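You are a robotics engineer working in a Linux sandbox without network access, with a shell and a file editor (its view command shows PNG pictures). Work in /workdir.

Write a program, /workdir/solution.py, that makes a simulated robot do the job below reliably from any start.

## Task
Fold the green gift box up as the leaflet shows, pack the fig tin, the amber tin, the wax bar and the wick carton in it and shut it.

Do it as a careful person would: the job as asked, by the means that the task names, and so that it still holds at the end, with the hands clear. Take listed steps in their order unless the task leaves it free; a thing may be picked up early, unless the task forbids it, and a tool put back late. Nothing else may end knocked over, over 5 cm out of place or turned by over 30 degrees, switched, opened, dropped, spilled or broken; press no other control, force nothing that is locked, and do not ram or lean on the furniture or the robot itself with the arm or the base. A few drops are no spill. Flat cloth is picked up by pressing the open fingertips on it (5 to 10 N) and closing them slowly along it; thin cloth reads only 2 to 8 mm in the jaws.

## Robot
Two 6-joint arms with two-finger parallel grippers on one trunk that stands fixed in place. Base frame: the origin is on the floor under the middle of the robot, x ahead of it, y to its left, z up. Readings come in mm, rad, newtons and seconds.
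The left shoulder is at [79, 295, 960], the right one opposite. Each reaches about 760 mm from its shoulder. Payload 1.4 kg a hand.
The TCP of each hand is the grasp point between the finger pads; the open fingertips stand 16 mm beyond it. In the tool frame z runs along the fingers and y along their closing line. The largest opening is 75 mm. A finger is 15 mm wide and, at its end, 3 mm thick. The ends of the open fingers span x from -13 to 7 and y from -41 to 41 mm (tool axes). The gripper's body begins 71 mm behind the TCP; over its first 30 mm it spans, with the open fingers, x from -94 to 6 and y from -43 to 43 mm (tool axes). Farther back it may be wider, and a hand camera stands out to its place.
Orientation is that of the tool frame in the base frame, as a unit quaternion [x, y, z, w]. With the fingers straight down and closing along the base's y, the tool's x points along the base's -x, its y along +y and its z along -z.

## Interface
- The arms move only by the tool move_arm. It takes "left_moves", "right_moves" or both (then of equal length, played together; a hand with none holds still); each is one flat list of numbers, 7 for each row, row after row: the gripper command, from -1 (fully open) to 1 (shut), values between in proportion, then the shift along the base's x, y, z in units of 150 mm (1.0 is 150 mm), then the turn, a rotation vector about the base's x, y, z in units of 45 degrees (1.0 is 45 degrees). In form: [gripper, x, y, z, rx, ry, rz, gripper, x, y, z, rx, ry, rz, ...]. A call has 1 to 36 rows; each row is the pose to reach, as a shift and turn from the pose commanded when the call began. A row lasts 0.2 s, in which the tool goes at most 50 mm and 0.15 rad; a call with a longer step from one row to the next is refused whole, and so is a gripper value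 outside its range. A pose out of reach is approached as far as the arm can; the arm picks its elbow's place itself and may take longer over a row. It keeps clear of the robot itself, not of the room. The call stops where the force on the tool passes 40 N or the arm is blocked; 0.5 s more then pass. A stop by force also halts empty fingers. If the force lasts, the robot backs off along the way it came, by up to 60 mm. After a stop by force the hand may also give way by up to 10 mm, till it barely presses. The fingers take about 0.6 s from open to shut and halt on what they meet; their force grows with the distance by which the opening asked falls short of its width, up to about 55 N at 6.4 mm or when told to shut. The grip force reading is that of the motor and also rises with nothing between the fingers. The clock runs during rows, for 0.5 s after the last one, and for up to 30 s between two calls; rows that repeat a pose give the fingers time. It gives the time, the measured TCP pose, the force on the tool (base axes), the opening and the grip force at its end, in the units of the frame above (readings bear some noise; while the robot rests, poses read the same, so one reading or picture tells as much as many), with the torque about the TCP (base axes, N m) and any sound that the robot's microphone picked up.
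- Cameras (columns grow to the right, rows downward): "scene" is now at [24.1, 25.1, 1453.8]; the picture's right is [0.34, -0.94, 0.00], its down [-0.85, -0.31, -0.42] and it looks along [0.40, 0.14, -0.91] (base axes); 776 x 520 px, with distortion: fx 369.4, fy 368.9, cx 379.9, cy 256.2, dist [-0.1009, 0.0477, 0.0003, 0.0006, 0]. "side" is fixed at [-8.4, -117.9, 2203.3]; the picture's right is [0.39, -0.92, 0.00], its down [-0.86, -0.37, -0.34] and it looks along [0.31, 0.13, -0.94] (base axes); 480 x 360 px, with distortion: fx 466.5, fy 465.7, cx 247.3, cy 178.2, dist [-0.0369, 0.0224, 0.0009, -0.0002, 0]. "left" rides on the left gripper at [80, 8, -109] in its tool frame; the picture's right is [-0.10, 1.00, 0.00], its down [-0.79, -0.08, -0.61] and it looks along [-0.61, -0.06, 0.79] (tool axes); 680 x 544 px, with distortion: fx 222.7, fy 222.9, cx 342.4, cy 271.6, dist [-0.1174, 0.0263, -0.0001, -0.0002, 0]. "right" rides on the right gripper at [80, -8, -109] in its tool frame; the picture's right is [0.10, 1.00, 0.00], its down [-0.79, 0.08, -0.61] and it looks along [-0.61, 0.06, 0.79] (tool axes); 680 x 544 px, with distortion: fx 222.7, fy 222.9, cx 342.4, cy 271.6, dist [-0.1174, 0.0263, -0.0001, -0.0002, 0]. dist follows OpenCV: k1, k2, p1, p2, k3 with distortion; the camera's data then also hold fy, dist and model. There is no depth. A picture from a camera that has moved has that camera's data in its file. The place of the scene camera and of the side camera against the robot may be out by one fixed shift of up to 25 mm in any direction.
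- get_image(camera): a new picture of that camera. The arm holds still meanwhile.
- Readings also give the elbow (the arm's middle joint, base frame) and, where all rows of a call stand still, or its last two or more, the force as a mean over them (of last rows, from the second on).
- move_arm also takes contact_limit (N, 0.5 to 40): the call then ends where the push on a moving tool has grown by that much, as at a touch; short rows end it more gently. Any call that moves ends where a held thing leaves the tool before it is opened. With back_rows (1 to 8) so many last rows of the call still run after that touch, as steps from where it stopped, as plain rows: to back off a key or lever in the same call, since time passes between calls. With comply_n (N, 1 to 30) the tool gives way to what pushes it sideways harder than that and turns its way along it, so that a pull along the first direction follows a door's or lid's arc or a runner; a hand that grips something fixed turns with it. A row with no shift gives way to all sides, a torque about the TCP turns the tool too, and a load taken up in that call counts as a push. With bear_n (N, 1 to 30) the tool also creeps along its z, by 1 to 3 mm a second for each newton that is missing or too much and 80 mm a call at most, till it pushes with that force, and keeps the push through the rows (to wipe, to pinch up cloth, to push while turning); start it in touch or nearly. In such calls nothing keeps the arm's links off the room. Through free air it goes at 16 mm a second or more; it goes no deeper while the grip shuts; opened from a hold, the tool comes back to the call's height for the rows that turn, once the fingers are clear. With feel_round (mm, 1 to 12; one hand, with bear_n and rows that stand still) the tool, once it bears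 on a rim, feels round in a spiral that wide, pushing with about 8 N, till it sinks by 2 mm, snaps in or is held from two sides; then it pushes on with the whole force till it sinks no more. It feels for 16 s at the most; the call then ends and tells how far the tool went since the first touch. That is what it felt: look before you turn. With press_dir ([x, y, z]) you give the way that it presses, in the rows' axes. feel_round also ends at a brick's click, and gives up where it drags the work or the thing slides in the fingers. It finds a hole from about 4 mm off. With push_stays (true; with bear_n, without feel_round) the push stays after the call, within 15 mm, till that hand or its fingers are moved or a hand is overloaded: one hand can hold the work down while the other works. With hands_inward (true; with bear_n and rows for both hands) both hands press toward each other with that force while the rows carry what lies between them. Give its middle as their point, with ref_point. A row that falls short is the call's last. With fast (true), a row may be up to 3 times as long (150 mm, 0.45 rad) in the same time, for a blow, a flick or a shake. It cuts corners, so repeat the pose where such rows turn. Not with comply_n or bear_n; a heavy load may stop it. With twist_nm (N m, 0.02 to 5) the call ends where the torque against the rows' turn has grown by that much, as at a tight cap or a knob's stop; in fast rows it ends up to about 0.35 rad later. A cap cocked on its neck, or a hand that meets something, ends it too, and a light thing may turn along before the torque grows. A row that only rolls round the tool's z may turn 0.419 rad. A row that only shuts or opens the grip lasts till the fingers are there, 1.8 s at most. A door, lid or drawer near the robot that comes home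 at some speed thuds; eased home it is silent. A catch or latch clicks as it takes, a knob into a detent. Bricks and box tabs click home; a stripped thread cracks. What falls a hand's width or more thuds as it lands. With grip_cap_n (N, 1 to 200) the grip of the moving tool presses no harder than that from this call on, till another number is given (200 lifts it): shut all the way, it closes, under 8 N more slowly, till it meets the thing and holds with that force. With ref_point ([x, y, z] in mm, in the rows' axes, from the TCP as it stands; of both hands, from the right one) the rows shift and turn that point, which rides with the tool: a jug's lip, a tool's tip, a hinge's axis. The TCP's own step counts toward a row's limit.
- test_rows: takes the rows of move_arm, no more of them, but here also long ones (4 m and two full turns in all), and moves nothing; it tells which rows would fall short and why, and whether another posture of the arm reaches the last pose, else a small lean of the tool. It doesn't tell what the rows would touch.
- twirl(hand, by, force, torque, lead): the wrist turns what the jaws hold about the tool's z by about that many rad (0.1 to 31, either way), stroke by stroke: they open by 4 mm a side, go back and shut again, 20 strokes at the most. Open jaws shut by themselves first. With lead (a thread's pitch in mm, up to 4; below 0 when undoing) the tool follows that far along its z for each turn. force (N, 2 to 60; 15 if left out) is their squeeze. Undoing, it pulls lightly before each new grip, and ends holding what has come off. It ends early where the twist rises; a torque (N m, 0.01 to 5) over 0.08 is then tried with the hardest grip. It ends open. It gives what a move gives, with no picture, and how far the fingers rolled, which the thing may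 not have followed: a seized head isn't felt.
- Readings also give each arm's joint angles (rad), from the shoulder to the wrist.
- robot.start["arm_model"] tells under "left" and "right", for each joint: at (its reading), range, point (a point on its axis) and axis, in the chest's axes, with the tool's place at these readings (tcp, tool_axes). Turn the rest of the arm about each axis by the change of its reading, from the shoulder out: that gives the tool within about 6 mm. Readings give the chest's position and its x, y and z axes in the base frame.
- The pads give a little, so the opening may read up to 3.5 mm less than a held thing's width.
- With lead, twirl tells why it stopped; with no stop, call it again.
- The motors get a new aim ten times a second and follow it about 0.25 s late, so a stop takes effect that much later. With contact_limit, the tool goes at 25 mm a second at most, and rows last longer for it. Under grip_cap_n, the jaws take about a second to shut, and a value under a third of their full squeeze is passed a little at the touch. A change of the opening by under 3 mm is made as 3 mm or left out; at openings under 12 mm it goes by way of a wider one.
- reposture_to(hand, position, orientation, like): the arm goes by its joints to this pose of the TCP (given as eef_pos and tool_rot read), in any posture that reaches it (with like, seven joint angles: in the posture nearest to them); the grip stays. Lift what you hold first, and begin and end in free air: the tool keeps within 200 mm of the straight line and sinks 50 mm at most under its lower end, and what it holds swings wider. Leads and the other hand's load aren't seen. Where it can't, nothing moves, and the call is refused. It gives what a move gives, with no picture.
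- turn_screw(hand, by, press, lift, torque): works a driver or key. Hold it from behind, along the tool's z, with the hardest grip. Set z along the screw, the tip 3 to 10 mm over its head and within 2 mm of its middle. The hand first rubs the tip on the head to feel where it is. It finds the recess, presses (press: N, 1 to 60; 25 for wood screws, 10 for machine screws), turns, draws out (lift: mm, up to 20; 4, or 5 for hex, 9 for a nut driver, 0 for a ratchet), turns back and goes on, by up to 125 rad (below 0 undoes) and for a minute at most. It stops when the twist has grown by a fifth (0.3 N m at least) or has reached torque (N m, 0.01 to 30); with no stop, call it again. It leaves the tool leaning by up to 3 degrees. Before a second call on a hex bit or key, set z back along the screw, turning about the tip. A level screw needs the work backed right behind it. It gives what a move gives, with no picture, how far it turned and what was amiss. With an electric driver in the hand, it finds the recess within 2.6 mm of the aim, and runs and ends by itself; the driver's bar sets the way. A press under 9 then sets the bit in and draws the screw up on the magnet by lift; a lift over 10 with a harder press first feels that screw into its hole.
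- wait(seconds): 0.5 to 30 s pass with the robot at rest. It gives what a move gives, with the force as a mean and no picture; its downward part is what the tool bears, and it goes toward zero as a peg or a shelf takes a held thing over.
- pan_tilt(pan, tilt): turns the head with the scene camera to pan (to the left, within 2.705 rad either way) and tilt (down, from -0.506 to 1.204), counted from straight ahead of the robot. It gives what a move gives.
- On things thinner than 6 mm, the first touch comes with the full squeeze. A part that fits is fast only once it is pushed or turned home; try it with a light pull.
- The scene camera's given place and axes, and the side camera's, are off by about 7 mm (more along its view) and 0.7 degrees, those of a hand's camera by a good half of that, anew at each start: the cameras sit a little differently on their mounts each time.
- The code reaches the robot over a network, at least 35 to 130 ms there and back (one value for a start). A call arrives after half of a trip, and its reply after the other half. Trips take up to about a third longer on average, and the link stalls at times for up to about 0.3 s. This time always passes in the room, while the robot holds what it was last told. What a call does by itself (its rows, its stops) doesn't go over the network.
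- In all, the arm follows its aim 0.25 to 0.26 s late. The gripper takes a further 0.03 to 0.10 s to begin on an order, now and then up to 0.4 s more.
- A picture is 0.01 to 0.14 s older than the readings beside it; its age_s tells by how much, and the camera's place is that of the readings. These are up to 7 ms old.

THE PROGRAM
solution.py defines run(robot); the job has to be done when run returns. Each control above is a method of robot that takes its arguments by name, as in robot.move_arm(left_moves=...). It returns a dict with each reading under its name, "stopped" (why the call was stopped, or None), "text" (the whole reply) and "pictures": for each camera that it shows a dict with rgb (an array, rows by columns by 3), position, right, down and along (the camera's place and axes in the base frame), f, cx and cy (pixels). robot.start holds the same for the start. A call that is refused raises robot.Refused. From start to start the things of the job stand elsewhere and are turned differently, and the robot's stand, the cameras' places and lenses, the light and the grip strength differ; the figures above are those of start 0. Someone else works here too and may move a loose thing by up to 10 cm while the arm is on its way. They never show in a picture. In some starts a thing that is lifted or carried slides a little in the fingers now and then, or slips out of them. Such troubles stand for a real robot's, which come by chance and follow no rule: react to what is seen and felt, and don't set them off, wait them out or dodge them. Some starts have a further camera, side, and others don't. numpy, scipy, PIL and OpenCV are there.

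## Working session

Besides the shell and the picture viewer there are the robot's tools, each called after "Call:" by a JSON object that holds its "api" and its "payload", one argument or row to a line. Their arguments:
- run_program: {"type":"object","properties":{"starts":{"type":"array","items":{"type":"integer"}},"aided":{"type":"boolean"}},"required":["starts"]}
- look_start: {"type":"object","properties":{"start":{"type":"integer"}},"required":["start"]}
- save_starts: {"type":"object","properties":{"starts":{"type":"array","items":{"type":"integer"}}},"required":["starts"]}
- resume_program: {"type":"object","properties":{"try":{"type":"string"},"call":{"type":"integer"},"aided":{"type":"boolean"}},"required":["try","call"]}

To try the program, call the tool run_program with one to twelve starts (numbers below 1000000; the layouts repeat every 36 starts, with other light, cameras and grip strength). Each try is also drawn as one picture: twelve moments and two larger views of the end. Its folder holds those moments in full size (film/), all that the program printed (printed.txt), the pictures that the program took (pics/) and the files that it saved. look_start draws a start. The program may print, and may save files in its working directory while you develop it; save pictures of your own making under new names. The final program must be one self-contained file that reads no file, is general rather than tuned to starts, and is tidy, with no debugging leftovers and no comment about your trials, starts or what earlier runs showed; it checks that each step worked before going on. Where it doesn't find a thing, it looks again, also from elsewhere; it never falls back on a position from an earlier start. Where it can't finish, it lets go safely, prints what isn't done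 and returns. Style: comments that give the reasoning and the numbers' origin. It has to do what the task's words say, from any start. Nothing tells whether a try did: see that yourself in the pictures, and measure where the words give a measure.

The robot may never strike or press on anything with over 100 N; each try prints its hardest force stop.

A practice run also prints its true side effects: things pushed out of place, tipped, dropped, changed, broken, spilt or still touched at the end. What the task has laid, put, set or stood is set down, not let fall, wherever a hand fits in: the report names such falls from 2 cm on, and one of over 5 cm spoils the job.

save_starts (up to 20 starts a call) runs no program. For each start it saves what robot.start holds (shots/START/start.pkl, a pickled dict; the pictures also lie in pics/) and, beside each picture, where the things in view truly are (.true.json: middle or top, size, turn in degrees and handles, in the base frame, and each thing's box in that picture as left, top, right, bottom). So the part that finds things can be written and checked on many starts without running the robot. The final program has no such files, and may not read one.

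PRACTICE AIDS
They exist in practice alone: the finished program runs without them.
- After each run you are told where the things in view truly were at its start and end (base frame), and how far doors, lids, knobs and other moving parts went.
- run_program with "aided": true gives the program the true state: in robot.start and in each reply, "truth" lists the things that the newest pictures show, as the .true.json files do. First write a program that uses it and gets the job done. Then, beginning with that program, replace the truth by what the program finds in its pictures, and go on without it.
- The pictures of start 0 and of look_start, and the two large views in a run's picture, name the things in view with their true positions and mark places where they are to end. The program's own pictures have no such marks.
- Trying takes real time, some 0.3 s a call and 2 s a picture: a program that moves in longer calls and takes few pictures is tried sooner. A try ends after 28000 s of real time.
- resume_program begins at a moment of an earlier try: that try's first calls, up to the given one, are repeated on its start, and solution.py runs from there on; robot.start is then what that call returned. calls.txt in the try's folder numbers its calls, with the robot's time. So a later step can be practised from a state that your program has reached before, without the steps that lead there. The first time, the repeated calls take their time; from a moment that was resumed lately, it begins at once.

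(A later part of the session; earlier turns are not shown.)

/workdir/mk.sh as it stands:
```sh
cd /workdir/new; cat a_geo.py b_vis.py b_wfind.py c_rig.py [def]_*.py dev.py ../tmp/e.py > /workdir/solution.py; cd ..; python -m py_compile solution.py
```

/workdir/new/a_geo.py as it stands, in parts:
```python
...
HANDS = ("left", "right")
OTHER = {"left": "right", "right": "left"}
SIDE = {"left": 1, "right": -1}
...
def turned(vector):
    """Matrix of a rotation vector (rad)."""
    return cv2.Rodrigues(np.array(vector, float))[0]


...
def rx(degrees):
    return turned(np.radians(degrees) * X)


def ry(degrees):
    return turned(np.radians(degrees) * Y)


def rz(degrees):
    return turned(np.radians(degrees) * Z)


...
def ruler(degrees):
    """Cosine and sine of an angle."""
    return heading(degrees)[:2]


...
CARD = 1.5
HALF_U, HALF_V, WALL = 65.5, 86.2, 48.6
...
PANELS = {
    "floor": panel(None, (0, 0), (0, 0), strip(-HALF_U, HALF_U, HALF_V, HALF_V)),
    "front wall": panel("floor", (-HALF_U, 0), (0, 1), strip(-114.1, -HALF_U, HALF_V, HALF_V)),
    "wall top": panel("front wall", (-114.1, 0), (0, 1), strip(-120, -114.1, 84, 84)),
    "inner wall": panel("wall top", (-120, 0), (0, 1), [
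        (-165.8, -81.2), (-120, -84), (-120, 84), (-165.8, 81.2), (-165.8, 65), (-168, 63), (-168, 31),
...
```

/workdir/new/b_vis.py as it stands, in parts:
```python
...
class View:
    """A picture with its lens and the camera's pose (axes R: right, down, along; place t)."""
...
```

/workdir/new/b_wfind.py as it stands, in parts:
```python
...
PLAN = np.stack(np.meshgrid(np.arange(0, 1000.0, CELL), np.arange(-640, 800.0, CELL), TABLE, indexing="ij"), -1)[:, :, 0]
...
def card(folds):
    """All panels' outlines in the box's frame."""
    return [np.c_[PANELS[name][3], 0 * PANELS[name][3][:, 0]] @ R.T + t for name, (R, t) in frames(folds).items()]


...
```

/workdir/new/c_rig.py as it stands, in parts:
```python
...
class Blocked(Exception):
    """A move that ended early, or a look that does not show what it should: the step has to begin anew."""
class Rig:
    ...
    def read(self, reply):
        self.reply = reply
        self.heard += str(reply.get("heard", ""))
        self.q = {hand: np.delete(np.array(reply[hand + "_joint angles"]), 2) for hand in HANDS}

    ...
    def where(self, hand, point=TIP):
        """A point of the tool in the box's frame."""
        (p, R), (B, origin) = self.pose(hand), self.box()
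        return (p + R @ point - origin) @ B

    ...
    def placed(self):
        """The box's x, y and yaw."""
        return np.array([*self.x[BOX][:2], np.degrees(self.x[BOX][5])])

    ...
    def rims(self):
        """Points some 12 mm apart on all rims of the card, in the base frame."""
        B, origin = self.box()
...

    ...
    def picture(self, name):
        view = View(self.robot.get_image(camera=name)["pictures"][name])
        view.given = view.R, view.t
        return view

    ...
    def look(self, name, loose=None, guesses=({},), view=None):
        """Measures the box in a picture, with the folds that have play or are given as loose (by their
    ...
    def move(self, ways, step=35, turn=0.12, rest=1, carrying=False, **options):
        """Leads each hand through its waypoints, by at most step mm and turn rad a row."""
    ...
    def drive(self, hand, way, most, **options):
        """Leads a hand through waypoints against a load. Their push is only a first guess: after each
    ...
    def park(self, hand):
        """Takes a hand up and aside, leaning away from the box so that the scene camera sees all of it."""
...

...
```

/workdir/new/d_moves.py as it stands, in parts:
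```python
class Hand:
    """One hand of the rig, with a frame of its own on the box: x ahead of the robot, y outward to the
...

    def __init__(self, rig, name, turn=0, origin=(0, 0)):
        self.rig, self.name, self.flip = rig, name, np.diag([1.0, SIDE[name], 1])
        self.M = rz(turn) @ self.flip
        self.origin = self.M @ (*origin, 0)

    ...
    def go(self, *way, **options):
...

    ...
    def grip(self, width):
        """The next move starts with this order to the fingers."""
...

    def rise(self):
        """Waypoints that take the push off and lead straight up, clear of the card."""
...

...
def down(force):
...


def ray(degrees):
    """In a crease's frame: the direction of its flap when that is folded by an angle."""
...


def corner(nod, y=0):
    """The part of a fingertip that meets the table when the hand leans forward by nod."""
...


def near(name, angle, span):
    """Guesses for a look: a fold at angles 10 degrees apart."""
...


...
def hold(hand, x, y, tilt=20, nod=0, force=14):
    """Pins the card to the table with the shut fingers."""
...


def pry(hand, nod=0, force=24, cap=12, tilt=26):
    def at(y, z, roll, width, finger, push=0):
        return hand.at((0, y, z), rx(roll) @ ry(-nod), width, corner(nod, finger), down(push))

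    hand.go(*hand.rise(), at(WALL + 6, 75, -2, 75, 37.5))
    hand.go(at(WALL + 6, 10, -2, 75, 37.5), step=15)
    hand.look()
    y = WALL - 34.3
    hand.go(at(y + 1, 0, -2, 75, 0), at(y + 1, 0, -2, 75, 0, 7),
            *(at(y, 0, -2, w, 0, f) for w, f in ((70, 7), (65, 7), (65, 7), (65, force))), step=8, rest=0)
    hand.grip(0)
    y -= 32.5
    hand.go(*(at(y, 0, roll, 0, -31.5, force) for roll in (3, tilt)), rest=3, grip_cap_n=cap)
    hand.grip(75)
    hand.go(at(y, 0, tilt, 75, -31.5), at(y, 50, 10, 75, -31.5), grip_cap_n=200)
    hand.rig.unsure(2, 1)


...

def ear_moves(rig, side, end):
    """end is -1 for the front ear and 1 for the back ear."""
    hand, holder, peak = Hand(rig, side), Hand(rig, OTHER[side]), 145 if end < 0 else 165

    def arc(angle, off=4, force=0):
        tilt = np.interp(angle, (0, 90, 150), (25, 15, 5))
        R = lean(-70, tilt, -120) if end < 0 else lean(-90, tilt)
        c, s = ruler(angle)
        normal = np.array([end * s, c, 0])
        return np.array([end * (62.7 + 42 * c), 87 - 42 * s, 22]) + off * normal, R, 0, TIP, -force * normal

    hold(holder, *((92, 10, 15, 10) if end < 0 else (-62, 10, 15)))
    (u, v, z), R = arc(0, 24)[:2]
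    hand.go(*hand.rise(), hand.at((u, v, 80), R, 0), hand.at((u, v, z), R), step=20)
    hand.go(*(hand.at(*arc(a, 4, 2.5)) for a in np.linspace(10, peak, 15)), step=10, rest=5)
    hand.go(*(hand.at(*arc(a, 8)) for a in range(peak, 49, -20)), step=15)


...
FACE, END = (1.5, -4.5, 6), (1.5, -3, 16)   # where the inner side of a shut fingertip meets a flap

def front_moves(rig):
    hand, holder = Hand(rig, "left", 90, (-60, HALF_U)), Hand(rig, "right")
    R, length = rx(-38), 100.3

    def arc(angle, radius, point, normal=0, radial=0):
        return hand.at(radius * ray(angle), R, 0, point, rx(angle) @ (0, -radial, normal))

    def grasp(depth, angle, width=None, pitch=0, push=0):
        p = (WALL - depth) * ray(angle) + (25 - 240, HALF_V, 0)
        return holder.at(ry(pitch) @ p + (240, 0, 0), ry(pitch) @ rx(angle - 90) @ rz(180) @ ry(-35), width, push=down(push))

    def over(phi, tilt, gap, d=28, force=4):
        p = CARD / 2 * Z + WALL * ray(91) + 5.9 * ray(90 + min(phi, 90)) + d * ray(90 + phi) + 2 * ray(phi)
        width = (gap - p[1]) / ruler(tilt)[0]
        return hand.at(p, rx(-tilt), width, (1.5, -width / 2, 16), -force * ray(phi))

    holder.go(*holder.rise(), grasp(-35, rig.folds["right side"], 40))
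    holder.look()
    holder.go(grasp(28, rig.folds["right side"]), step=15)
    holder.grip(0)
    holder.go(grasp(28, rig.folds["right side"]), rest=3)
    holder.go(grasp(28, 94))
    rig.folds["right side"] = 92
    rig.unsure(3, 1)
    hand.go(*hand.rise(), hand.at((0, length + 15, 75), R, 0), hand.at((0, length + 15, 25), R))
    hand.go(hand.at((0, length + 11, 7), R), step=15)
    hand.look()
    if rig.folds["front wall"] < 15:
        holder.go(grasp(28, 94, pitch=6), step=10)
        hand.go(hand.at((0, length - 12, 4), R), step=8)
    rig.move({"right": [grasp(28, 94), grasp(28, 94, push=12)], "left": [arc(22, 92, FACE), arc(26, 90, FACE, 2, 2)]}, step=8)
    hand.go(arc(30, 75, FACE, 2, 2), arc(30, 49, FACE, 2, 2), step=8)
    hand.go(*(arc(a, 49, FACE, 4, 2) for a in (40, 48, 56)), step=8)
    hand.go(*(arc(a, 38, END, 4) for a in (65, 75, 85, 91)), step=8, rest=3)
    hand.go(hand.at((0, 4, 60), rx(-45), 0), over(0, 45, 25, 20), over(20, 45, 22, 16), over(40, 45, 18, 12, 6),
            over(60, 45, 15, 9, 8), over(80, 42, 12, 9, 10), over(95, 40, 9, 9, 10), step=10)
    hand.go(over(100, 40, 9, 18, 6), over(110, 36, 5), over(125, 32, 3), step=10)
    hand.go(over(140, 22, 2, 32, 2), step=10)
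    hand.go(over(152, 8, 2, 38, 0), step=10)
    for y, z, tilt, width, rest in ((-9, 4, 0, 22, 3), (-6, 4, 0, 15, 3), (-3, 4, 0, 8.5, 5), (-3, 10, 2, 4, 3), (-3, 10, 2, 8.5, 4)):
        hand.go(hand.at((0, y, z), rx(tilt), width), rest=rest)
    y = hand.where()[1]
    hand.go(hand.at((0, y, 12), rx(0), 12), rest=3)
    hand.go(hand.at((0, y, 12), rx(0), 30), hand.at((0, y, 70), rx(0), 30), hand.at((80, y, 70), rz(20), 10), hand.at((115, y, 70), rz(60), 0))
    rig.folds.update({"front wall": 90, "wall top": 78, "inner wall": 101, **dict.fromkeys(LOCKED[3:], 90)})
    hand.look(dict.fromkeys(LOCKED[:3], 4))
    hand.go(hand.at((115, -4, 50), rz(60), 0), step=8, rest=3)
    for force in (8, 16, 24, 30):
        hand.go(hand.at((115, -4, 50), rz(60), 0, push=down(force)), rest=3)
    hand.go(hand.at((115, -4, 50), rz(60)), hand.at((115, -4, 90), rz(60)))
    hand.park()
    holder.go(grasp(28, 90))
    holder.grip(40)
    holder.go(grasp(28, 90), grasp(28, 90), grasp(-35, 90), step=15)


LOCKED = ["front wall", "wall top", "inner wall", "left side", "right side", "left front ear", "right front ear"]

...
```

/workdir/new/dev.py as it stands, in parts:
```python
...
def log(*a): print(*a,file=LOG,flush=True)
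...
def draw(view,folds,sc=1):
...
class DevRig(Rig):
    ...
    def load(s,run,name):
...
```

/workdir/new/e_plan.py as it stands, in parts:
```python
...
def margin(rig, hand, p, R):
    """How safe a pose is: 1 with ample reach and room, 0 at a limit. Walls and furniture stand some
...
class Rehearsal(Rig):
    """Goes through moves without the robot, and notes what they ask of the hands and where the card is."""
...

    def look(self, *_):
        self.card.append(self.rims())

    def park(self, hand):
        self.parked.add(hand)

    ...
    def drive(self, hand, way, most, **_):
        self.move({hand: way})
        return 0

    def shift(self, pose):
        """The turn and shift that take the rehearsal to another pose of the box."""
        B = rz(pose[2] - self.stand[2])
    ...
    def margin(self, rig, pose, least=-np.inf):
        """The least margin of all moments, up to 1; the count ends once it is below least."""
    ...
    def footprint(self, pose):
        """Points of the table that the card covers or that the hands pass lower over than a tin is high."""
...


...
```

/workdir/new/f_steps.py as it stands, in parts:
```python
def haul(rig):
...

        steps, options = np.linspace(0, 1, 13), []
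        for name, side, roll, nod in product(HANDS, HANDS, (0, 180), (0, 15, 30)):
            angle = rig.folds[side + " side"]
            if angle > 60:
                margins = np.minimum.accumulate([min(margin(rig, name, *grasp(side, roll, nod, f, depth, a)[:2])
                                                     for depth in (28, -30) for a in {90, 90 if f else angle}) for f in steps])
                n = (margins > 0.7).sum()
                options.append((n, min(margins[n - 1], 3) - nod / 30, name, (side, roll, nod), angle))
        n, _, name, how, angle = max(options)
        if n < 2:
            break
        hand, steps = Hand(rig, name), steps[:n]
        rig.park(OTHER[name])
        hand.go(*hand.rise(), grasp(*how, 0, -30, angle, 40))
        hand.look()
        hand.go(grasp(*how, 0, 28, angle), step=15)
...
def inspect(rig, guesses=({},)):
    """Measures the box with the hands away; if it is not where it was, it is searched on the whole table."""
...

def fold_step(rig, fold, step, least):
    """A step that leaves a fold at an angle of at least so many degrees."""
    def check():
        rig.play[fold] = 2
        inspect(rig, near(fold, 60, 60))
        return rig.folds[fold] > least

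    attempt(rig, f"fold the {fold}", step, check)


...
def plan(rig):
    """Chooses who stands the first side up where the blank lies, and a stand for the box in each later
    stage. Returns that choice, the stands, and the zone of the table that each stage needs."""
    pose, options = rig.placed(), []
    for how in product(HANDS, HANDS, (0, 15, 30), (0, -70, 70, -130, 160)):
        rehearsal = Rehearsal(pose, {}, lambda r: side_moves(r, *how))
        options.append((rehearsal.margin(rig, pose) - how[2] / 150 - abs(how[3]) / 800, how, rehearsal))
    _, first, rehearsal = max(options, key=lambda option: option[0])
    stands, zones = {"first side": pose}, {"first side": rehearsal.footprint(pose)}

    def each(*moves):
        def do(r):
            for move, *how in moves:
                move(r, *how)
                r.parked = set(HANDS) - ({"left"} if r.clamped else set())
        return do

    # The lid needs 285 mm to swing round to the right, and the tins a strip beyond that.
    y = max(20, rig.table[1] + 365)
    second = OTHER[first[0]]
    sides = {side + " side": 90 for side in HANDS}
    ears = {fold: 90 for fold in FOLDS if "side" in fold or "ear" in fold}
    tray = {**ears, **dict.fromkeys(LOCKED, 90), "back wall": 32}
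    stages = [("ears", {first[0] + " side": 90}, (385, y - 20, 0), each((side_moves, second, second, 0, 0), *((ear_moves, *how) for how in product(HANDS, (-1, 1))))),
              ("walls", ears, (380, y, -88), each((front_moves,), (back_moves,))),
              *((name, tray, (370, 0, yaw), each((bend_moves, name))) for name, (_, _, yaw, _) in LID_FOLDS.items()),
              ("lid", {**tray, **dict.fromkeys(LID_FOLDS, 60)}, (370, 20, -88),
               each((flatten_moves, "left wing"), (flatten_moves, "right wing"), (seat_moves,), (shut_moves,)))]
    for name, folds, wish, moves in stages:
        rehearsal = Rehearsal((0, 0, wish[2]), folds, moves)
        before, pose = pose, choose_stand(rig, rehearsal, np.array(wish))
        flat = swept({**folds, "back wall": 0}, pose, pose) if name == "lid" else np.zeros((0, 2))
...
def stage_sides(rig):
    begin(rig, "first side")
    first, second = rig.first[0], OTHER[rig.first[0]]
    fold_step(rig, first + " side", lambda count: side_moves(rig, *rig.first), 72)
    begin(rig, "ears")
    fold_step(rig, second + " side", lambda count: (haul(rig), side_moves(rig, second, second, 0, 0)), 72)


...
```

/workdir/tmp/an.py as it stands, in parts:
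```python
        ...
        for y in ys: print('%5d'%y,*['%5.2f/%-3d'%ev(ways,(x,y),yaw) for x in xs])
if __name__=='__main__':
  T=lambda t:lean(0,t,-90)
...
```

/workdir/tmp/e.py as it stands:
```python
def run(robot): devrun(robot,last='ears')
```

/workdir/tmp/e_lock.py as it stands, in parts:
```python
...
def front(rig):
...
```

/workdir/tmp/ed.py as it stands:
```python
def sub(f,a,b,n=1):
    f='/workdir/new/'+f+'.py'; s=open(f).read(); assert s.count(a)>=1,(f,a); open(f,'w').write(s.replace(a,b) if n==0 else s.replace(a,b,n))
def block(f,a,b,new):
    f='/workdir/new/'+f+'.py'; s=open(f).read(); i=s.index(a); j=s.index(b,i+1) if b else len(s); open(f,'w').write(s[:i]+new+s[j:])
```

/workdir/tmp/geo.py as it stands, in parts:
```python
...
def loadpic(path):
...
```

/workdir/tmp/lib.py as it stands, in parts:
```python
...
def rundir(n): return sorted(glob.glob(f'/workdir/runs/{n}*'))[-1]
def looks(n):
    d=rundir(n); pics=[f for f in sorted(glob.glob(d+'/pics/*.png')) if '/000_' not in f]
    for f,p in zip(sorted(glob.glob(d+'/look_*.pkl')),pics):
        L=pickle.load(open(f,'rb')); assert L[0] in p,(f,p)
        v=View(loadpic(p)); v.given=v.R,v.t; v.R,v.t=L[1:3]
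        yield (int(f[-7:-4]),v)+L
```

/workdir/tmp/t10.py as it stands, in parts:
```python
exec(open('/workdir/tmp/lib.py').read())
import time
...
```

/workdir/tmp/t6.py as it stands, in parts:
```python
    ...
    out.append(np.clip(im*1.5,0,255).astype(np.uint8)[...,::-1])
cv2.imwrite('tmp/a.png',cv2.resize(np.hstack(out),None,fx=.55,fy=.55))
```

```bash
cd /workdir; python - <<'E'
import sys; sys.path.insert(0,'tmp')
from ed import *
sub('d_moves','''origin=(0, 0)):
        self.rig, self.name, self.flip = rig, name, np.diag([1.0, SIDE[name], 1])''','''origin=(0, 0), outward=0):
        self.rig, self.name, self.flip = rig, name, np.diag([1.0, outward or SIDE[name], 1])''')
block('d_moves','def pry(','def ear_moves','''def at_side(rig, side, name, turn):
    """A hand in the frame of a side's crease; it faces the lid, or with a turn of 180 the front."""
    return Hand(rig, name, turn, (0, HALF_V), -SIDE[side] if turn else SIDE[side])


def pry(rig, side, name, turn=0, nod=0, force=24, cap=12, tilt=26):
    hand = at_side(rig, side, name, turn)

    def at(y, z, roll, width, finger, push=0):
        return hand.at((0, y, z), rx(roll) @ ry(-nod), width, corner(nod, finger), down(push))

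    rig.park(OTHER[name])
    hand.go(*hand.rise(), at(WALL + 6, 75, -2, 75, 37.5))
    hand.go(at(WALL + 6, 10, -2, 75, 37.5), step=15)
    hand.look()
    y = WALL - 34.3
    hand.go(at(y + 1, 0, -2, 75, 0), at(y + 1, 0, -2, 75, 0, 7),
            *(at(y, 0, -2, w, 0, f) for w, f in ((70, 7), (65, 7), (65, 7), (65, force))), step=8, rest=0)
    hand.grip(0)
    y -= 32.5
    hand.go(*(at(y, 0, roll, 0, -31.5, force) for roll in (3, tilt)), rest=3, grip_cap_n=cap)
    hand.grip(75)
    hand.go(at(y, 0, tilt, 75, -31.5), at(y, 50, 10, 75, -31.5), grip_cap_n=200)
    rig.unsure(2, 1)
    rig.folds[side + " side"] = 10
    hand.park()


def sweep(rig, side, name, turn=0, nod=0, pin=0):
    """The hand of that name stands a side up, while the other pins the card at u = pin."""
    hand, holder, fold = at_side(rig, side, name, turn), Hand(rig, OTHER[name], -rig.placed()[2]), side + " side"
    R, tip = rx(-38) @ ry(-nod), corner(nod)

    def arc(angle, radius, point, normal=0, radial=0):
        return hand.at(radius * ray(angle), R, 0, point, rx(angle) @ (0, -radial, normal))

    hold(holder, *((pin, -15 * SIDE[side], 0) @ holder.M)[:2], nod=nod)
    hand.go(*hand.rise(), hand.at((0, WALL + 15, 75), R, 0, tip), hand.at((0, WALL + 15, 25), R, 0, tip))
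    hand.go(hand.at((0, WALL + 11, 7), R, 0, tip), step=15)
    hand.look({fold: 6})
    start = rig.folds[fold]
    if start < 5:
        raise Blocked(f"the {fold} lies too flat for a finger to get under it")
    if start < 45:
        y = WALL - 2 - 24 * ruler(start)[1]
        hand.go(hand.at((0, WALL + 7, 1), R, 0, tip), hand.at((0, y, 1), R, 0, tip), hand.at((0, y, 1), R, 0, tip, (0, -3, 0)), step=5)
        hand.go(*(arc(a, WALL, (tip[0], -4.5, 6), 4, 2.5) for a in np.arange(start + 3, 56, 8)), step=8)
    else:
        hand.go(arc(25, WALL - 10, (tip[0], -3, 16)), arc(45, WALL - 10, (tip[0], -3, 16)), step=10)
    hand.go(*(arc(a, WALL - 10, (tip[0], -3, 16), 4) for a in np.linspace(65, 160, 8)), step=10, rest=4)
    hand.go(*(arc(a, WALL - 10, tip) for a in np.linspace(150, 45, 6)), step=15)
    rig.folds.update({fold: 80, side + " front ear": -6, side + " back ear": -6})


def side_moves(rig, side, prying=None, sweeping=None):
    if rig.folds[side + " side"] < 6:
        pry(rig, side, *prying or [side])
    sweep(rig, side, *sweeping or [side])


''')
block('f_steps','    pose, options = rig.placed(), []','    def each(','''    pose = rig.placed()

    def best(move, side, folds, *more):
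        ways = sorted(product(HANDS, (0, 180), (0, 15, 30), *more), key=lambda how: (how[0] != side) + np.abs(how[2:]) @ (0.07, 0.01)[:len(how) - 2])
        found = -np.inf, None
        for rank, how in enumerate(ways):
            price = 0.4 * rank / len(ways)
            if 1 - price > found[0]:
                value = Rehearsal(pose, folds, lambda r: move(r, side, *how)).margin(rig, pose, found[0] + price) - price
                found = max(found, (value, how), key=lambda option: option[0])
        return found

    options = [(side, best(pry, side, {}), best(sweep, side, {side + " side": 10}, (0, -70, 70, -130, 160))) for side in HANDS]
    side, (_, prying), (_, sweeping) = max(options, key=lambda option: min(option[1][0], option[2][0]))
    first = side, prying, sweeping
    rehearsal = Rehearsal(pose, {}, lambda r: side_moves(r, *first))
    stands, zones = {"first side": pose}, {"first side": rehearsal.footprint(pose)}
    rig.margins["first side"] = rehearsal.margin(rig, pose)

''')
sub('f_steps','(side_moves, second, second, 0, 0)','(side_moves, second)')
sub('f_steps','side_moves(rig, second, second, 0, 0)','side_moves(rig, second)')
sub('f_steps','''def fold_step(rig, fold, step, least):
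    """A step that leaves a fold at an angle of at least so many degrees."""
    def check():
        rig.play[fold] = 2
        inspect(rig, near(fold, 60, 60))''','''def fold_step(rig, fold, step, least):
    """A step that leaves a fold at an angle of at least so many degrees. It may also move the one that this hangs on."""
    def check():
        rig.play[fold], parent = 2, PANELS[fold][0]
        inspect(rig, [{**guess, **({parent: rig.folds[parent]} if parent in rig.play else {})} for guess in near(fold, 60, 60)])''')
sub('f_steps','min(margins[n - 1], 3) - nod / 30,','min(margins[n - 1], 1.5) - nod / 30 + (side == "left"),')
block('d_moves','def front_moves','LOCKED = [','''def front_moves(rig):
    hand, holder = Hand(rig, "left", 90, (-60, HALF_U)), Hand(rig, "right")
    R, length, wall = rx(-38), 100.3, dict.fromkeys(LOCKED[:3], 6)

    def arc(angle, radius, point, normal=0, radial=0, width=0):
        return hand.at(radius * ray(angle), R, width, np.add(point, (0, width / 2, 0)), rx(angle) @ (0, -radial, normal))

    def grasp(depth, angle, width=None, pitch=0, push=0):
        p = (WALL - depth) * ray(angle) + (25 - 240, HALF_V, 0)
        return holder.at(ry(pitch) @ p + (240, 0, 0), ry(pitch) @ rx(angle - 90) @ rz(180) @ ry(-35), width, push=down(push))

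    def over(phi, force=5):
        tilt, gap, d = (np.interp(phi, (0, 60, 95, 125, 150), values) for values in ((45, 45, 40, 30, 10), (25, 15, 9, 3, 2), (22, 19, 19, 24, 28)))
        p = CARD / 2 * Z + WALL * ray(91) + 5.9 * ray(90 + min(phi, 90)) + d * ray(90 + phi) + 2 * ray(phi)
        width = (gap - p[1]) / ruler(tilt)[0]
        return hand.at(p, rx(-tilt), width, (1.5, -width / 2, 16), -force * ray(phi))

    def astride(z, width, push=0):
        return hand.at((0, 0.75 - width / 2, z), rx(0), width, push=down(push))

    holder.go(*holder.rise(), grasp(-35, rig.folds["right side"], 40))
    holder.look()
    holder.go(grasp(28, rig.folds["right side"]), step=15)
    holder.grip(0)
    holder.go(grasp(28, rig.folds["right side"]), rest=3)
    holder.go(grasp(28, 92))
    rig.folds["right side"] = 91
    rig.unsure(3, 1)
    hand.go(*hand.rise(), hand.at((0, length + 15, 75), R, 0), hand.at((0, length + 15, 25), R))
    hand.go(hand.at((0, length + 11, 7), R), step=15)
    hand.look()
    if rig.folds["front wall"] < 15:
        holder.go(grasp(28, 92, pitch=6), step=10)
        hand.go(hand.at((0, length - 12, 4), R), step=8)
        rig.folds.update({"front wall": 21, "wall top": 8, "inner wall": 8})
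    rig.move({"right": [grasp(28, 92), grasp(28, 92, push=12)], "left": [arc(22, 92, FACE), arc(26, 90, FACE, 2, 2)]}, step=8)
    rig.unsure(3, 1)
    hand.look(wall)
    bent = rig.folds["wall top"] + rig.folds["inner wall"]
    if bent < 50:
        hand.go(arc(30, 75, FACE, 2, 2), arc(30, 49, FACE, 2, 2), step=8)
        hand.go(*(arc(a, 49, FACE, 4, 2) for a in (40, 48, 56)), step=8)
        hand.drive(8, *(arc(a, 38, END, 4) for a in (65, 75, 85, 91, 91)), step=8, rest=2)
        hand.go(hand.at((0, 4, 60), rx(-45), 0, push=(0, -3, 0)), step=10)
        lag = hand.drive(10, *(over(phi) for phi in (0, 15, 30, 45, 60, 75, 90, 100)), step=10, rest=2)
    else:
        hand.go(arc(20, 60, END, width=65), arc(25, 32, END, width=65), step=10)
        hand.go(*(arc(a, 32, END, 3, width=65) for a in (45, 60, 75, 88)), step=8, rest=2)
        lag = hand.drive(10, *(over(phi, 3) for phi in (90, 100)), step=10, rest=2)
    if lag > 12:
        raise Blocked("the inner wall does not give way")
    hand.go(over(112, 4), over(125, 4), step=10)
    hand.go(over(138, 3), over(150, 2), step=10)
    if TEST: TEST(rig, hand, astride)
    hand.go(astride(20, 18, 4), astride(12, 12, 10), astride(4, 5, 14), step=4, rest=4)
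    hand.go(astride(4, 9, 10), rest=3)
    y = hand.where()[1]
    hand.go(hand.at((0, y, 8), rx(0), 14), rest=3)
    hand.go(hand.at((0, y, 12), rx(0), 30), hand.at((0, y, 70), rx(0), 30), hand.at((80, y, 70), rz(20), 10), hand.at((115, y, 70), rz(60), 0))
    rig.folds.update(dict.fromkeys(LOCKED[3:], 90))
    rig.unsure(2, 1)
    hand.look(dict.fromkeys(LOCKED[:3], 4), [dict(zip(LOCKED, angles)) for angles in ((90, 80, 99), (52, 50, 60))])
    if rig.folds["front wall"] > 80:
        hand.go(hand.at((115, -4, 50), rz(60), 0), step=8, rest=3)
        for force in (8, 16, 24, 30):
            hand.go(hand.at((115, -4, 50), rz(60), 0, push=down(force)), rest=3)
        hand.go(hand.at((115, -4, 50), rz(60)), hand.at((115, -4, 90), rz(60)))
    hand.park()
    holder.go(grasp(28, 90))
    holder.grip(40)
    holder.go(grasp(28, 90), grasp(28, 90), grasp(-35, 90), step=15)


TEST = None
''')
sub('e_plan','''        self.card.append(self.rims())
''','''        self.card.append(self.rims())
        for guess in guesses[:1] * (len(guesses) == 2):
            self.folds.update(guess)
''')
sub('e_plan','def look(self, *_):','def look(self, name, loose=None, guesses=()):')
sub('e_plan','''        self.move({hand: way})
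        return 0''','''        self.move({hand: way})
        return 0

    def unsure(self, *_):
        pass''')
E
cd tmp; sed -i "s/    print(i,r.table,first.*/    print(i,r.table,first[0][0],*(w[0][0]+'%s'%np.array(w[1:]) for w in first[1:]),*('%.1f'%r.margins[n] for n in r.margins),'%.0fs'%(t1-t0),end=' ')/; /R=Rehearsal(r.placed/d" t10.py; (python t10.py 0 2 18 1 > o1.txt 2>&1 &  python t10.py 21 34 16 13 > o2.txt 2>&1; wait); cat o1.txt o2.txt | cut -c1-250
```

```text
0 [264 -324] r l[0 0] r[0 0 0] 1.0 1.0 1.0 1.0 1.0 1.0 0.3 2s |fi am 20 [320 -280] 126/38 0s
2 [268 -464] l l[180   0] l[0 0 0] -0.5 1.0 1.0 1.0 1.0 1.0 1.0 1s |wa wi 0 [500 200] 32/32 0s
18 [244 -340] l l[0 0] l[0 0 0] 0.5 1.0 1.0 1.0 1.0 1.0 0.6 3s |fi wa -15 [380 380] 46/36|ea fi 20 [320 -280] 39/38|ea am -15 [540 -280] 60/40 0s
1 [324 -276] l l[180  15] r[180   0   0] 1.0 1.0 1.0 1.0 0.9 1.0 -1.6 2s |ea fi 20 [620 -220] 33/33|FAIL ears amber tin|wa am 40 [380 -220] 24/18 0s
21 [172 -344] r r[0 0] r[0 0 0] -0.0 0.2 0.9 1.0 1.0 1.0 0.4 6s |wa fi -15 [240 -280] 39/39 0s
34 [168 -448] r r[0 0] r[  0   0 -70] -0.7 -1.9 0.6 1.0 1.0 1.0 0.7 5s |fi am 10 [320 -380] 53/53|ea wa 40 [460 280] 106/31|ea wi -15 [420 360] 156/36 0s
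16 [136 -356] r r[0 0] r[0 0 0] 1.0 0.2 1.0 1.0 1.0 1.0 0.5 5s |fi am 0 [500 -300] 96/32 0s
13 [184 -380] l l[0 0] l[0 0 0] 1.0 1.0 1.0 1.0 1.0 1.0 1.0 1s |ea am 20 [320 -320] 51/38|wa fi 0 [240 -260] 43/40|wa wa 10 [460 240] 34/34 0s
```

```bash
cd /workdir; echo "def run(robot): devrun(robot,last='front')" > tmp/e.py; sh mk.sh; cat > S <<'E'
#!/bin/sh
# S run : short summary of each start of a run
for d in /workdir/runs/${1}*; do echo "== $(basename $d)"; grep -E "^(PLAN|BLOCKED|END|FINAL|LIMIT|SAVED)|False|STOP|OFF|RAISED|NONE|thud|crack|File" $d/log.txt | grep -v "left the tool" | cut -c1-${2:-150} | awk '/^SAVED/{s=s" "$2":"$5;next}{print}END{print s}' | head -${3:-30}; done
E
chmod +x S
```

```text
(no output)
```

Call:
{"api": "run_program", "payload": {
  "starts": [13,0],
  "aided": true
}}

```text
start 13: the program ran to its end; ended at 566 s after 303 calls; force stops 0; side effects: none; picture: runs/086_start13/film.png
truly, at the start (base frame, mm): green gift box middle [398.0, -27.0, 741.0], turned -88.0 degrees; fig tin middle [269.0, -210.0, 749.0], turned -6.0 degrees; green gift box inside top [400.0, -27.0, 742.0], turned -88.0 degrees; amber tin middle [400.0, -235.0, 749.0], turned 120.0 degrees; wax bar middle [327.0, 194.0, 749.0], turned -88.0 degrees; wick carton middle [246.0, 240.0, 749.0], turned -96.0 degrees; green gift box right side middle [403.0, -138.0, 741.0], turned to -0.0 degrees (shut 90.0, open 0.0); green gift box right front ear middle [311.0, -141.0, 741.0], turned to -0.0 degrees (shut 90.0, open 0.0); green gift box left side middle [394.0, 83.0, 741.0], turned to -0.0 degrees (shut 90.0, open 0.0); green gift box left front ear middle [302.0, 80.0, 741.0], turned to -0.0 degrees (shut 90.0, open 0.0);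 green gift box right back ear middle [492.0, -134.0, 741.0], turned to 0.0 degrees (shut 90.0, open 0.0); green gift box front wall middle [308.0, -31.0, 741.0], turned to -0.0 degrees (shut 90.0, open 0.0); green gift box left back ear middle [483.0, 87.0, 741.0], turned to 0.0 degrees (shut 90.0, open 0.0); green gift box wall top middle [281.0, -32.0, 741.0], turned to -0.0 degrees (shut 90.0, open 0.0); green gift box inner wall middle [254.0, -33.0, 741.0], turned to -0.0 degrees (shut 90.0, open 0.0); green gift box back wall middle [488.0, -24.0, 741.0], turned to -0.0 degrees (shut 90.0, open 0.0)
truly, at the end (base frame, mm): green gift box middle [384.0, 14.0, 741.0], turned -179.0 degrees; fig tin middle [253.0, -262.0, 749.0], turned -160.0 degrees; green gift box inside top [384.0, 12.0, 743.0], turned -179.0 degrees; amber tin middle [332.0, -320.0, 749.0], turned 15.0 degrees; wax bar middle [317.0, 341.0, 749.0], turned 45.0 degrees; wick carton middle [246.0, 240.0, 749.0], turned -96.0 degrees; green gift box inner wall middle [382.0, 140.0, 771.0], turned to 0.4 degrees (shut 90.0, open 0.0); green gift box lid flap middle [386.0, -243.0, 741.0], turned to -0.0 degrees (shut 90.0, open 0.0); green gift box lid middle [386.0, -162.0, 741.0], turned to -0.0 degrees (shut 90.0, open 0.0); green gift box wall top middle [382.0, 129.0, 747.0], turned to 62.8 degrees (shut 90.0, open 0.0); green gift box right lid wing middle [285.0, -166.0, 741.0], turned to 0.2 degrees (shut 90.0, open 0.0); green gift box front wall middle [383.0, 104.0, 743.0], turned to 3.2 degrees (shut 90.0, open 0.0); green gift box right front ear middle [319.0, 82.0, 771.0], turned to 78.5 degrees (shut 90.0, open 0.0); green gift box left front ear middle [455.0, 85.0, 775.0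], turned to 74.5 degrees (shut 90.0, open 0.0); green gift box left lid wing middle [486.0, -164.0, 741.0], turned to 0.4 degrees (shut 90.0, open 0.0); green gift box right back ear middle [317.0, -58.0, 770.0], turned to 71.2 degrees (shut 90.0, open 0.0)
truly, parts that move: green gift box right side turns from 90 (shut) to 0 (open) degrees: -0 at the start, -0 to 144.8 on the way, 76.8 at the end; green gift box right front ear turns from 90 (shut) to 0 (open) degrees: -0 at the start, -19.2 to 148 on the way, 78.5 at the end; green gift box left side turns from 90 (shut) to 0 (open) degrees: -0 at the start, -0 to 144.5 on the way, 63.7 at the end; green gift box left front ear turns from 90 (shut) to 0 (open) degrees: -0 at the start, -18.5 to 147.1 on the way, 74.5 at the end; green gift box right back ear turns from 90 (shut) to 0 (open) degrees: 0 at the start, -19.2 to 169.9 on the way, 71.2 at the end; green gift box front wall turns from 90 (shut) to 0 (open) degrees: -0 at the start, -0 to 19.3 on the way, 3.2 at the end; green gift box left back ear turns from 90 (shut) to 0 (open) degrees: 0 at the start, -18.5 to 171.6 on the way, 91.2 at the end; green gift box wall top turns from 90 (shut) to 0 (open) degrees: -0 at the start, -0 to 132.6 on the way, 62.8 at the end
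fold and lock the front wall: the box is not as expected
fold and lock the front wall: the box is not as expected
fold and lock the front wall: the box is not as expected

start 0: the program ran to its end; ended at 110 s after 58 calls; force stops 0; side effects: none; picture: runs/086_start0/film.png
truly, at the start (base frame, mm): green gift box middle [463.0, 64.0, 741.0], turned -139.0 degrees; fig tin middle [475.0, -266.0, 749.0], turned -104.0 degrees; green gift box inside top [464.0, 63.0, 742.0], turned -139.0 degrees; amber tin middle [344.0, -116.0, 749.0], turned 149.0 degrees; wax bar middle [602.0, 284.0, 749.0], turned -70.0 degrees; wick carton middle [424.0, 386.0, 749.0], turned 168.0 degrees; green gift box inner wall middle [370.0, 174.0, 741.0], turned to -0.0 degrees (shut 90.0, open 0.0); green gift box wall top middle [387.0, 153.0, 741.0], turned to -0.0 degrees (shut 90.0, open 0.0); green gift box front wall middle [405.0, 133.0, 741.0], turned to -0.0 degrees (shut 90.0, open 0.0); green gift box right front ear middle [320.0, 63.0, 741.0], turned to -0.0 degrees (shut 90.0, open 0.0); green gift box left front ear middle [488.0, 206.0, 741.0], turned to -0.0 degrees (shut 90.0, open 0.0); green gift box right side middle [379.0, -7.0, 741.0], turned to -0.0 degrees (shut 90.0, open 0.0); green gift box left side middle [548.0, 136.0, 741.0], turned to -0.0 degrees (shut 90.0, open 0.0); kettle switch middle [557.0, -737.0, 838.0], turned to 0.0 degrees (shut 0.0, open 14.0); green gift box back wall middle [522.0, -4.0, 741.0], turned to -0.0 degrees (shut 90.0, open 0.0); kettle lid middle [655.0, -685.0, 1015.0], turned to -0.0 degrees (shut 0.0, open 82.0)
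truly, at the end (base frame, mm): green gift box middle [463.0, 64.0, 741.0], turned -139.0 degrees; fig tin middle [475.0, -266.0, 749.0], turned -104.0 degrees; green gift box inside top [464.0, 63.0, 742.0], turned -139.0 degrees; amber tin middle [324.0, -283.0, 749.0], turned 74.0 degrees; wax bar middle [602.0, 284.0, 749.0], turned -70.0 degrees; wick carton middle [424.0, 386.0, 749.0], turned 168.0 degrees; green gift box inner wall middle [370.0, 174.0, 741.0], turned to -0.0 degrees (shut 90.0, open 0.0); green gift box wall top middle [387.0, 153.0, 741.0], turned to -0.0 degrees (shut 90.0, open 0.0); green gift box front wall middle [405.0, 133.0, 741.0], turned to -0.0 degrees (shut 90.0, open 0.0); green gift box left front ear middle [488.0, 206.0, 741.0], turned to -0.0 degrees (shut 90.0, open 0.0); green gift box right front ear middle [320.0, 63.0, 741.0], turned to -0.0 degrees (shut 90.0, open 0.0); green gift box right lid wing middle [503.0, -137.0, 741.0], turned to 0.0 degrees (shut 90.0, open 0.0); green gift box right back ear middle [438.0, -75.0, 741.0], turned to 0.0 degrees (shut 90.0, open 0.0); green gift box left side middle [548.0, 136.0, 741.0], turned to -0.0 degrees (shut 90.0, open 0.0); green gift box right side middle [379.0, -7.0, 741.0], turned to -0.0 degrees (shut 90.0, open 0.0); green gift box lid middle [577.0, -69.0, 741.0], turned to -0.0 degrees (shut 90.0, open 0.0)
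truly, parts that move: green gift box inner wall turns from 90 (shut) to 0 (open) degrees: -0 at the start, -0 to -0 on the way, -0 at the end; green gift box wall top turns from 90 (shut) to 0 (open) degrees: -0 at the start, -0 to -0 on the way, -0 at the end; green gift box front wall turns from 90 (shut) to 0 (open) degrees: -0 at the start, -0 to -0 on the way, -0 at the end; green gift box right front ear turns from 90 (shut) to 0 (open) degrees: -0 at the start, -0 to -0 on the way, -0 at the end; green gift box left front ear turns from 90 (shut) to 0 (open) degrees: -0 at the start, -0 to -0 on the way, -0 at the end; green gift box right side turns from 90 (shut) to 0 (open) degrees: -0 at the start, -0 to -0 on the way, -0 at the end; green gift box left side turns from 90 (shut) to 0 (open) degrees: -0 at the start, -0 to -0 on the way, -0 at the end; kettle switch turns from 0 (shut) to 14 (open) degrees: 0 at the start, 0 to 0 on the way, 0 at the end
fold the right side: the box is not as expected
fold the right side: the box is not as expected
fold the right side: the box is not as expected
fold the right side: the box is not as expected
```

```bash
cd /workdir; ./S 086
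```

```text
== 086_start0
PLAN [272 -340] [664 216 0] ('right', ('left', 0, 0), ('right', 0, 0, 0)) [460 71 -49]1.0 [380 0 0]1.0 [380 60 -88]1.0 [370 0 -122]1.0 [360 -20 -48]1.
   look 36 l RAISED 135/229 [0 0 0] box [460 71] -49 off [-3 7 -2] 0.3  
BLOCKED the box is not as expected
  => fold the right side False | 
   look 42 l RAISED 136/232 [0 0 0] box [458 71] -49 off [-5 7 -2] 0.2  
BLOCKED the box is not as expected
  => fold the right side False | 
   look 48 l RAISED 132/230 [0 0 0] box [458 72] -49 off [-5 8 -2] 0.2  
BLOCKED the box is not as expected
  => fold the right side False | 
   look 54 l RAISED 129/230 [0 0 0] box [457 70] -49 off [-6 6 -2] 0.3  
BLOCKED the box is not as expected
  => fold the right side False | 
END Unfinished could not fold the right side
FINAL iw=-0 wt=-0 fw=-0 rfe=-0 lfe=-0 rs=-0 ls=-0 bw=-0 lbe=0 rbe=0 lw=0 rw=0 l=-0 f=0 [257 -207 8] [171 -333 8] [-75 249 8] [-269 182 8] calls 58 122
 survey:22
== 086_start13
PLAN [184 -400] [564 168 0] ('left', ('left', 0, 0), ('left', 0, 0, 0)) [383 -27 2]1.0 [380 0 0]1.0 [380 20 -88]1.0 [370 0 -122]1.0 [360 -20 -48]1.0 [
   look 177 l  92/134 [-2 -7 -0] box [384 15] -88 off [-10 1 -2] 0.5 fw=92(3) iw=99(1) wt=80(59) OFF
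   look 188 s  283/351  box [376 15] -88 off [-19 0 -2] 0.7 fw=26(3) iw=20(1) wt=19(59) lfe=69(58) OFF
  => fold and lock the front wall False | rs=77 rfe=78 ls=63 lfe=58 rbe=91 fw=3 lbe=92 wt=59
   look 190 r  133/186 [1 -4 -0] box [380 16] -89 off [-15 1 -2] 0.4 fw=26(3) iw=20(1) wt=19(59) lfe=69(58) OFF
   look 196 l  206/292 [-1 5 -0] box [377 15] -89 off [-14 -2 -3] 0.1 tilt 1 fw=26(3) iw=20(1) wt=19(59) OFF
   look 198 l  212/243 [-0 1 -0] box [376 15] -89 off [-14 -0 -2] 0.3 fw=16(1) iw=19(1) wt=18(59) lfe=69(58) OFF
   look 221 l RAISED 32/140 [0 0 0] box [376 15] -89 off [-14 -0 -2] 0.3 fw=16(2) wt=18(63) lfe=90(74) iw=19(1) ls=90(63) rfe=90(83) OFF
BLOCKED the box is not as expected
   look 226 s  281/374  box [373 15] -89 off [-18 0 -2] 0.3 fw=29(3) iw=20(1) wt=20(63) OFF
  => fold and lock the front wall False | rs=77 rfe=78 ls=63 lfe=74 rbe=71 fw=3 lbe=91 wt=63
   look 228 r  132/205 [-0 -3 0] box [376 15] -89 off [-15 -0 -2] 0.0 fw=29(3) iw=20(1) wt=20(63) rbe=90(71) OFF
   look 234 l  194/288 [-1 3 -0] box [375 15] -89 off [-14 -2 -3] -0.2 tilt 1 fw=29(3) iw=20(1) wt=20(63) rbe=89(72) OFF
   look 236 l  197/245 [-0 1 0] box [374 15] -89 off [-13 -1 -2] 0.0 fw=35(1) iw=20(1) wt=20(63) rbe=89(72) OFF
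   look 259 l RAISED 36/143 [0 0 0] box [374 15] -89 off [-13 -1 -2] 0.0 fw=35(2) wt=20(62) lfe=90(74) iw=20(1) ls=90(64) rbe=89(72) rfe=90(83) OFF
BLOCKED the box is not as expected
   look 264 s  277/391  box [370 16] -89 off [-17 -0 -2] 0.3 fw=28(3) iw=20(1) wt=20(62) rbe=87(71) OFF
  => fold and lock the front wall False | rs=77 rfe=78 ls=64 lfe=74 rbe=71 fw=3 lbe=91 wt=62
   look 266 r  134/204 [-0 -2 0] box [372 15] -89 off [-15 -1 -2] 0.2 fw=28(3) iw=20(1) wt=20(62) rbe=87(71) OFF
   look 272 l  199/311 [-1 3 -0] box [371 14] -89 off [-13 -1 -3] -0.1 fw=28(3) iw=20(1) wt=20(62) rbe=87(72) OFF
   look 274 l  210/255 [-1 -0 -0] box [370 13] -89 off [-14 -1 -2] -0.2 fw=33(1) iw=20(1) wt=20(62) rbe=87(72) OFF
   look 297 l RAISED 31/144 [0 0 0] box [370 13] -89 off [-14 -1 -2] -0.2 fw=33(2) wt=20(63) lfe=90(74) iw=20(0) ls=90(64) rbe=87(72) rfe=90(83) OFF
BLOCKED the box is not as expected
   look 302 s  277/360  box [369 13] -89 off [-15 -1 -2] -0.4 fw=51(3) iw=2(0) wt=2(63) rbe=83(71) OFF
  => fold and lock the front wall False | rs=77 rfe=78 ls=64 lfe=74 rbe=71 fw=3 lbe=91 wt=63
END Unfinished could not fold and lock the front wall
FINAL rs=77 rfe=78 ls=64 lfe=74 rbe=71 fw=3 lbe=91 wt=63 iw=0 bw=0 rw=0 lw=0 l=-0 f=-0 [274 -136 8] [333 -58 8] [-328 -61 8] [-228 -134 8] calls 303 9
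 survey:22 sides:79 ears:111
```

```bash
cd /workdir; awk '/fold and lock the front wall 0/,/look 177/' runs/086_start13/log.txt | cut -c1-120 | sed 's/ w0.0 g4.//' | sed -n '1,32p'; cat > tmp/v.py <<'E'
# v.py run n... : draws looks (prior=cyan not shown; fit=magenta)
exec(open('/workdir/tmp/lib.py').read())
ims=[]; d=rundir(sys.argv[1]); pics=[f for f in sorted(glob.glob(d+'/pics/*.png')) if '/000_' not in f]
def look(n):
    L=pickle.load(open(d+'/look_%03d.pkl'%n,'rb')); calls=[l for l in open(d+'/calls.txt') if 'get_image' in l]
    k=[int(l.split()[0].rstrip(':')) for l in calls]; k=k[len(k)-len(pics):]; v=View(loadpic(pics[k.index(L[1])])); v.given=v.R,v.t; v.R,v.t=L[2:4]; return v,L
if __name__=='__main__':
  for n in map(int,sys.argv[2:]):
    v,L=look(n)
    if L[7]: v.R,v.t=turned(L[7][0][3:])@v.R,v.t+L[7][0][:3]
    im=draw(v,L[7][1] if L[7] else L[5]); ims.append(cv2.resize(im[::-1,::-1] if L[0]!='scene' else im[:,48:728],(680,544)))
  cv2.imwrite('tmp/a.png',np.hstack(ims)[...,::-1])
E
head -3 runs/086_start0/calls.txt | cut -c1-100; python tmp/v.py 086_start0 36
```

```text
TRY fold and lock the front wall 0 call 132
 . 133  r [-19 -219 122] is [-19 -220 121] F [-4 -1 -1] w64.4 g0  
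 . 134  l [-0 112 74] is [0 108 73] F [-0 -0 1] w39.7 g0  
   look 135 l  241/268 [-1 1 0] box [380 -6] -1 off [-14 0 -2] 0.5  
 . 136  l [0 93 19] is [-2 94 19] F [-1 0 2] w39.7 g0  
 . 137  l [0 93 19] is [-2 93 19] F [-0 1 2] w1.5 g59  ls=71
 . 138  l [86 30 21] is [85 30 20] F [-4 2 0] w1.5 g58  ls=90 BOX[391 18 742 -88 0]
 . 139  l [0 86 79] is [0 85 76] F [3 4 -2] w39.5 g0  ls=77
   look 140 l  203/232 [-2 -0 -1] box [380 19] -88 off [-11 1 -2] -0.0  
 . 141  l [-206 -15 121] is [-205 -15 120] F [-0 2 -0] w39.5 g0  
 . 142  r [25 -109 80] is [26 -112 81] F [1 0 2] w40.5 g0  
   look 143 r  171/200 [0 3 -1] box [378 17] -88 off [-13 -1 -2] -0.3  
 . 144  r [25 -93 20] is [27 -93 19] F [-1 -0 2] w40.5 g0  
 . 145  r [25 -93 20] is [28 -92 19] F [-1 -0 2] w1.5 g57  BOX[389 18 741 -88 0]
 . 146  r [25 -85 21] is [26 -85 19] F [1 -3 1] w1.5 g58  rs=92 BOX[391 19 742 -89 0]
 . 147  l [-181 -60 25] is [-181 -61 24] F [0 2 2]  
 . 148  l [-177 -60 7] is [-176 -63 5] F [-1 -1 1]  
   look 149 l  248/285 [1 4 -0] box [376 18] -88 off [-15 -1 -3] 0.6  
 . 150  r [28 -85 43] is [31 -85 41] F [-2 3 -1] w1.5 g58  bw=2 rs=89 BOX[388 16 762 -88 7]
 . 151  l [-154 -60 4] is [-153 -62 3] F [-1 -2 2]  
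 . 152  r [25 -85 21] is [27 -85 17] F [1 -1 13] w1.7 g58  bw=0 fw=13 iw=14 wt=18 BOX[392 18 741 -89 0]
 . 152  l [-144 -60 29] is [-143 -62 27] F [-0 1 -4]  
   look 153 l  233/246 [-1 -2 -0] box [377 17] -89 off [-15 -1 -2] 0.4 fw=14(13) iw=15(14) wt=15(18) 
 . 154  l [-105 -60 14] is [-118 -59 11] F [-9 -1 3]  fw=8 iw=12 wt=51
 . 155  l [-90 -60 30] is [-115 -58 17] F [-10 0 -2]  fw=12 iw=8 wt=54
 . 156  l [-84 -60 33] is [-114 -58 17] F [-14 1 -2]  iw=5 rfe=80 wt=57
 . 157  l [-78 -60 35] is [-105 -57 23] F [-17 0 -0]  fw=19 iw=4 wt=71 BOX[394 13 741 -89 0]
 . 158  l [-71 -60 36] is [-84 -58 29] F [-15 -2 3]  fw=15 iw=8 lfe=90 rfe=90 wt=128
 . 159  l [-67 -60 36] is [-56 -58 43] F [-3 -4 2]  fw=5 iw=1 lfe=78 rfe=102 wt=64
 . 160  l [-67 -60 36] is [-61 -60 41] F [1 -0 1]  rfe=93
 . 161  l [-70 -60 60] is [-65 -62 62] F [1 3 -2]  rfe=79
 . 162  l [-79 -60 65] is [-71 -63 68] F [1 2 -2] w34.0 g0  
1 1.3 s reposture_to
2 2.5 s reposture_to
3 3.9 s pan_tilt
```

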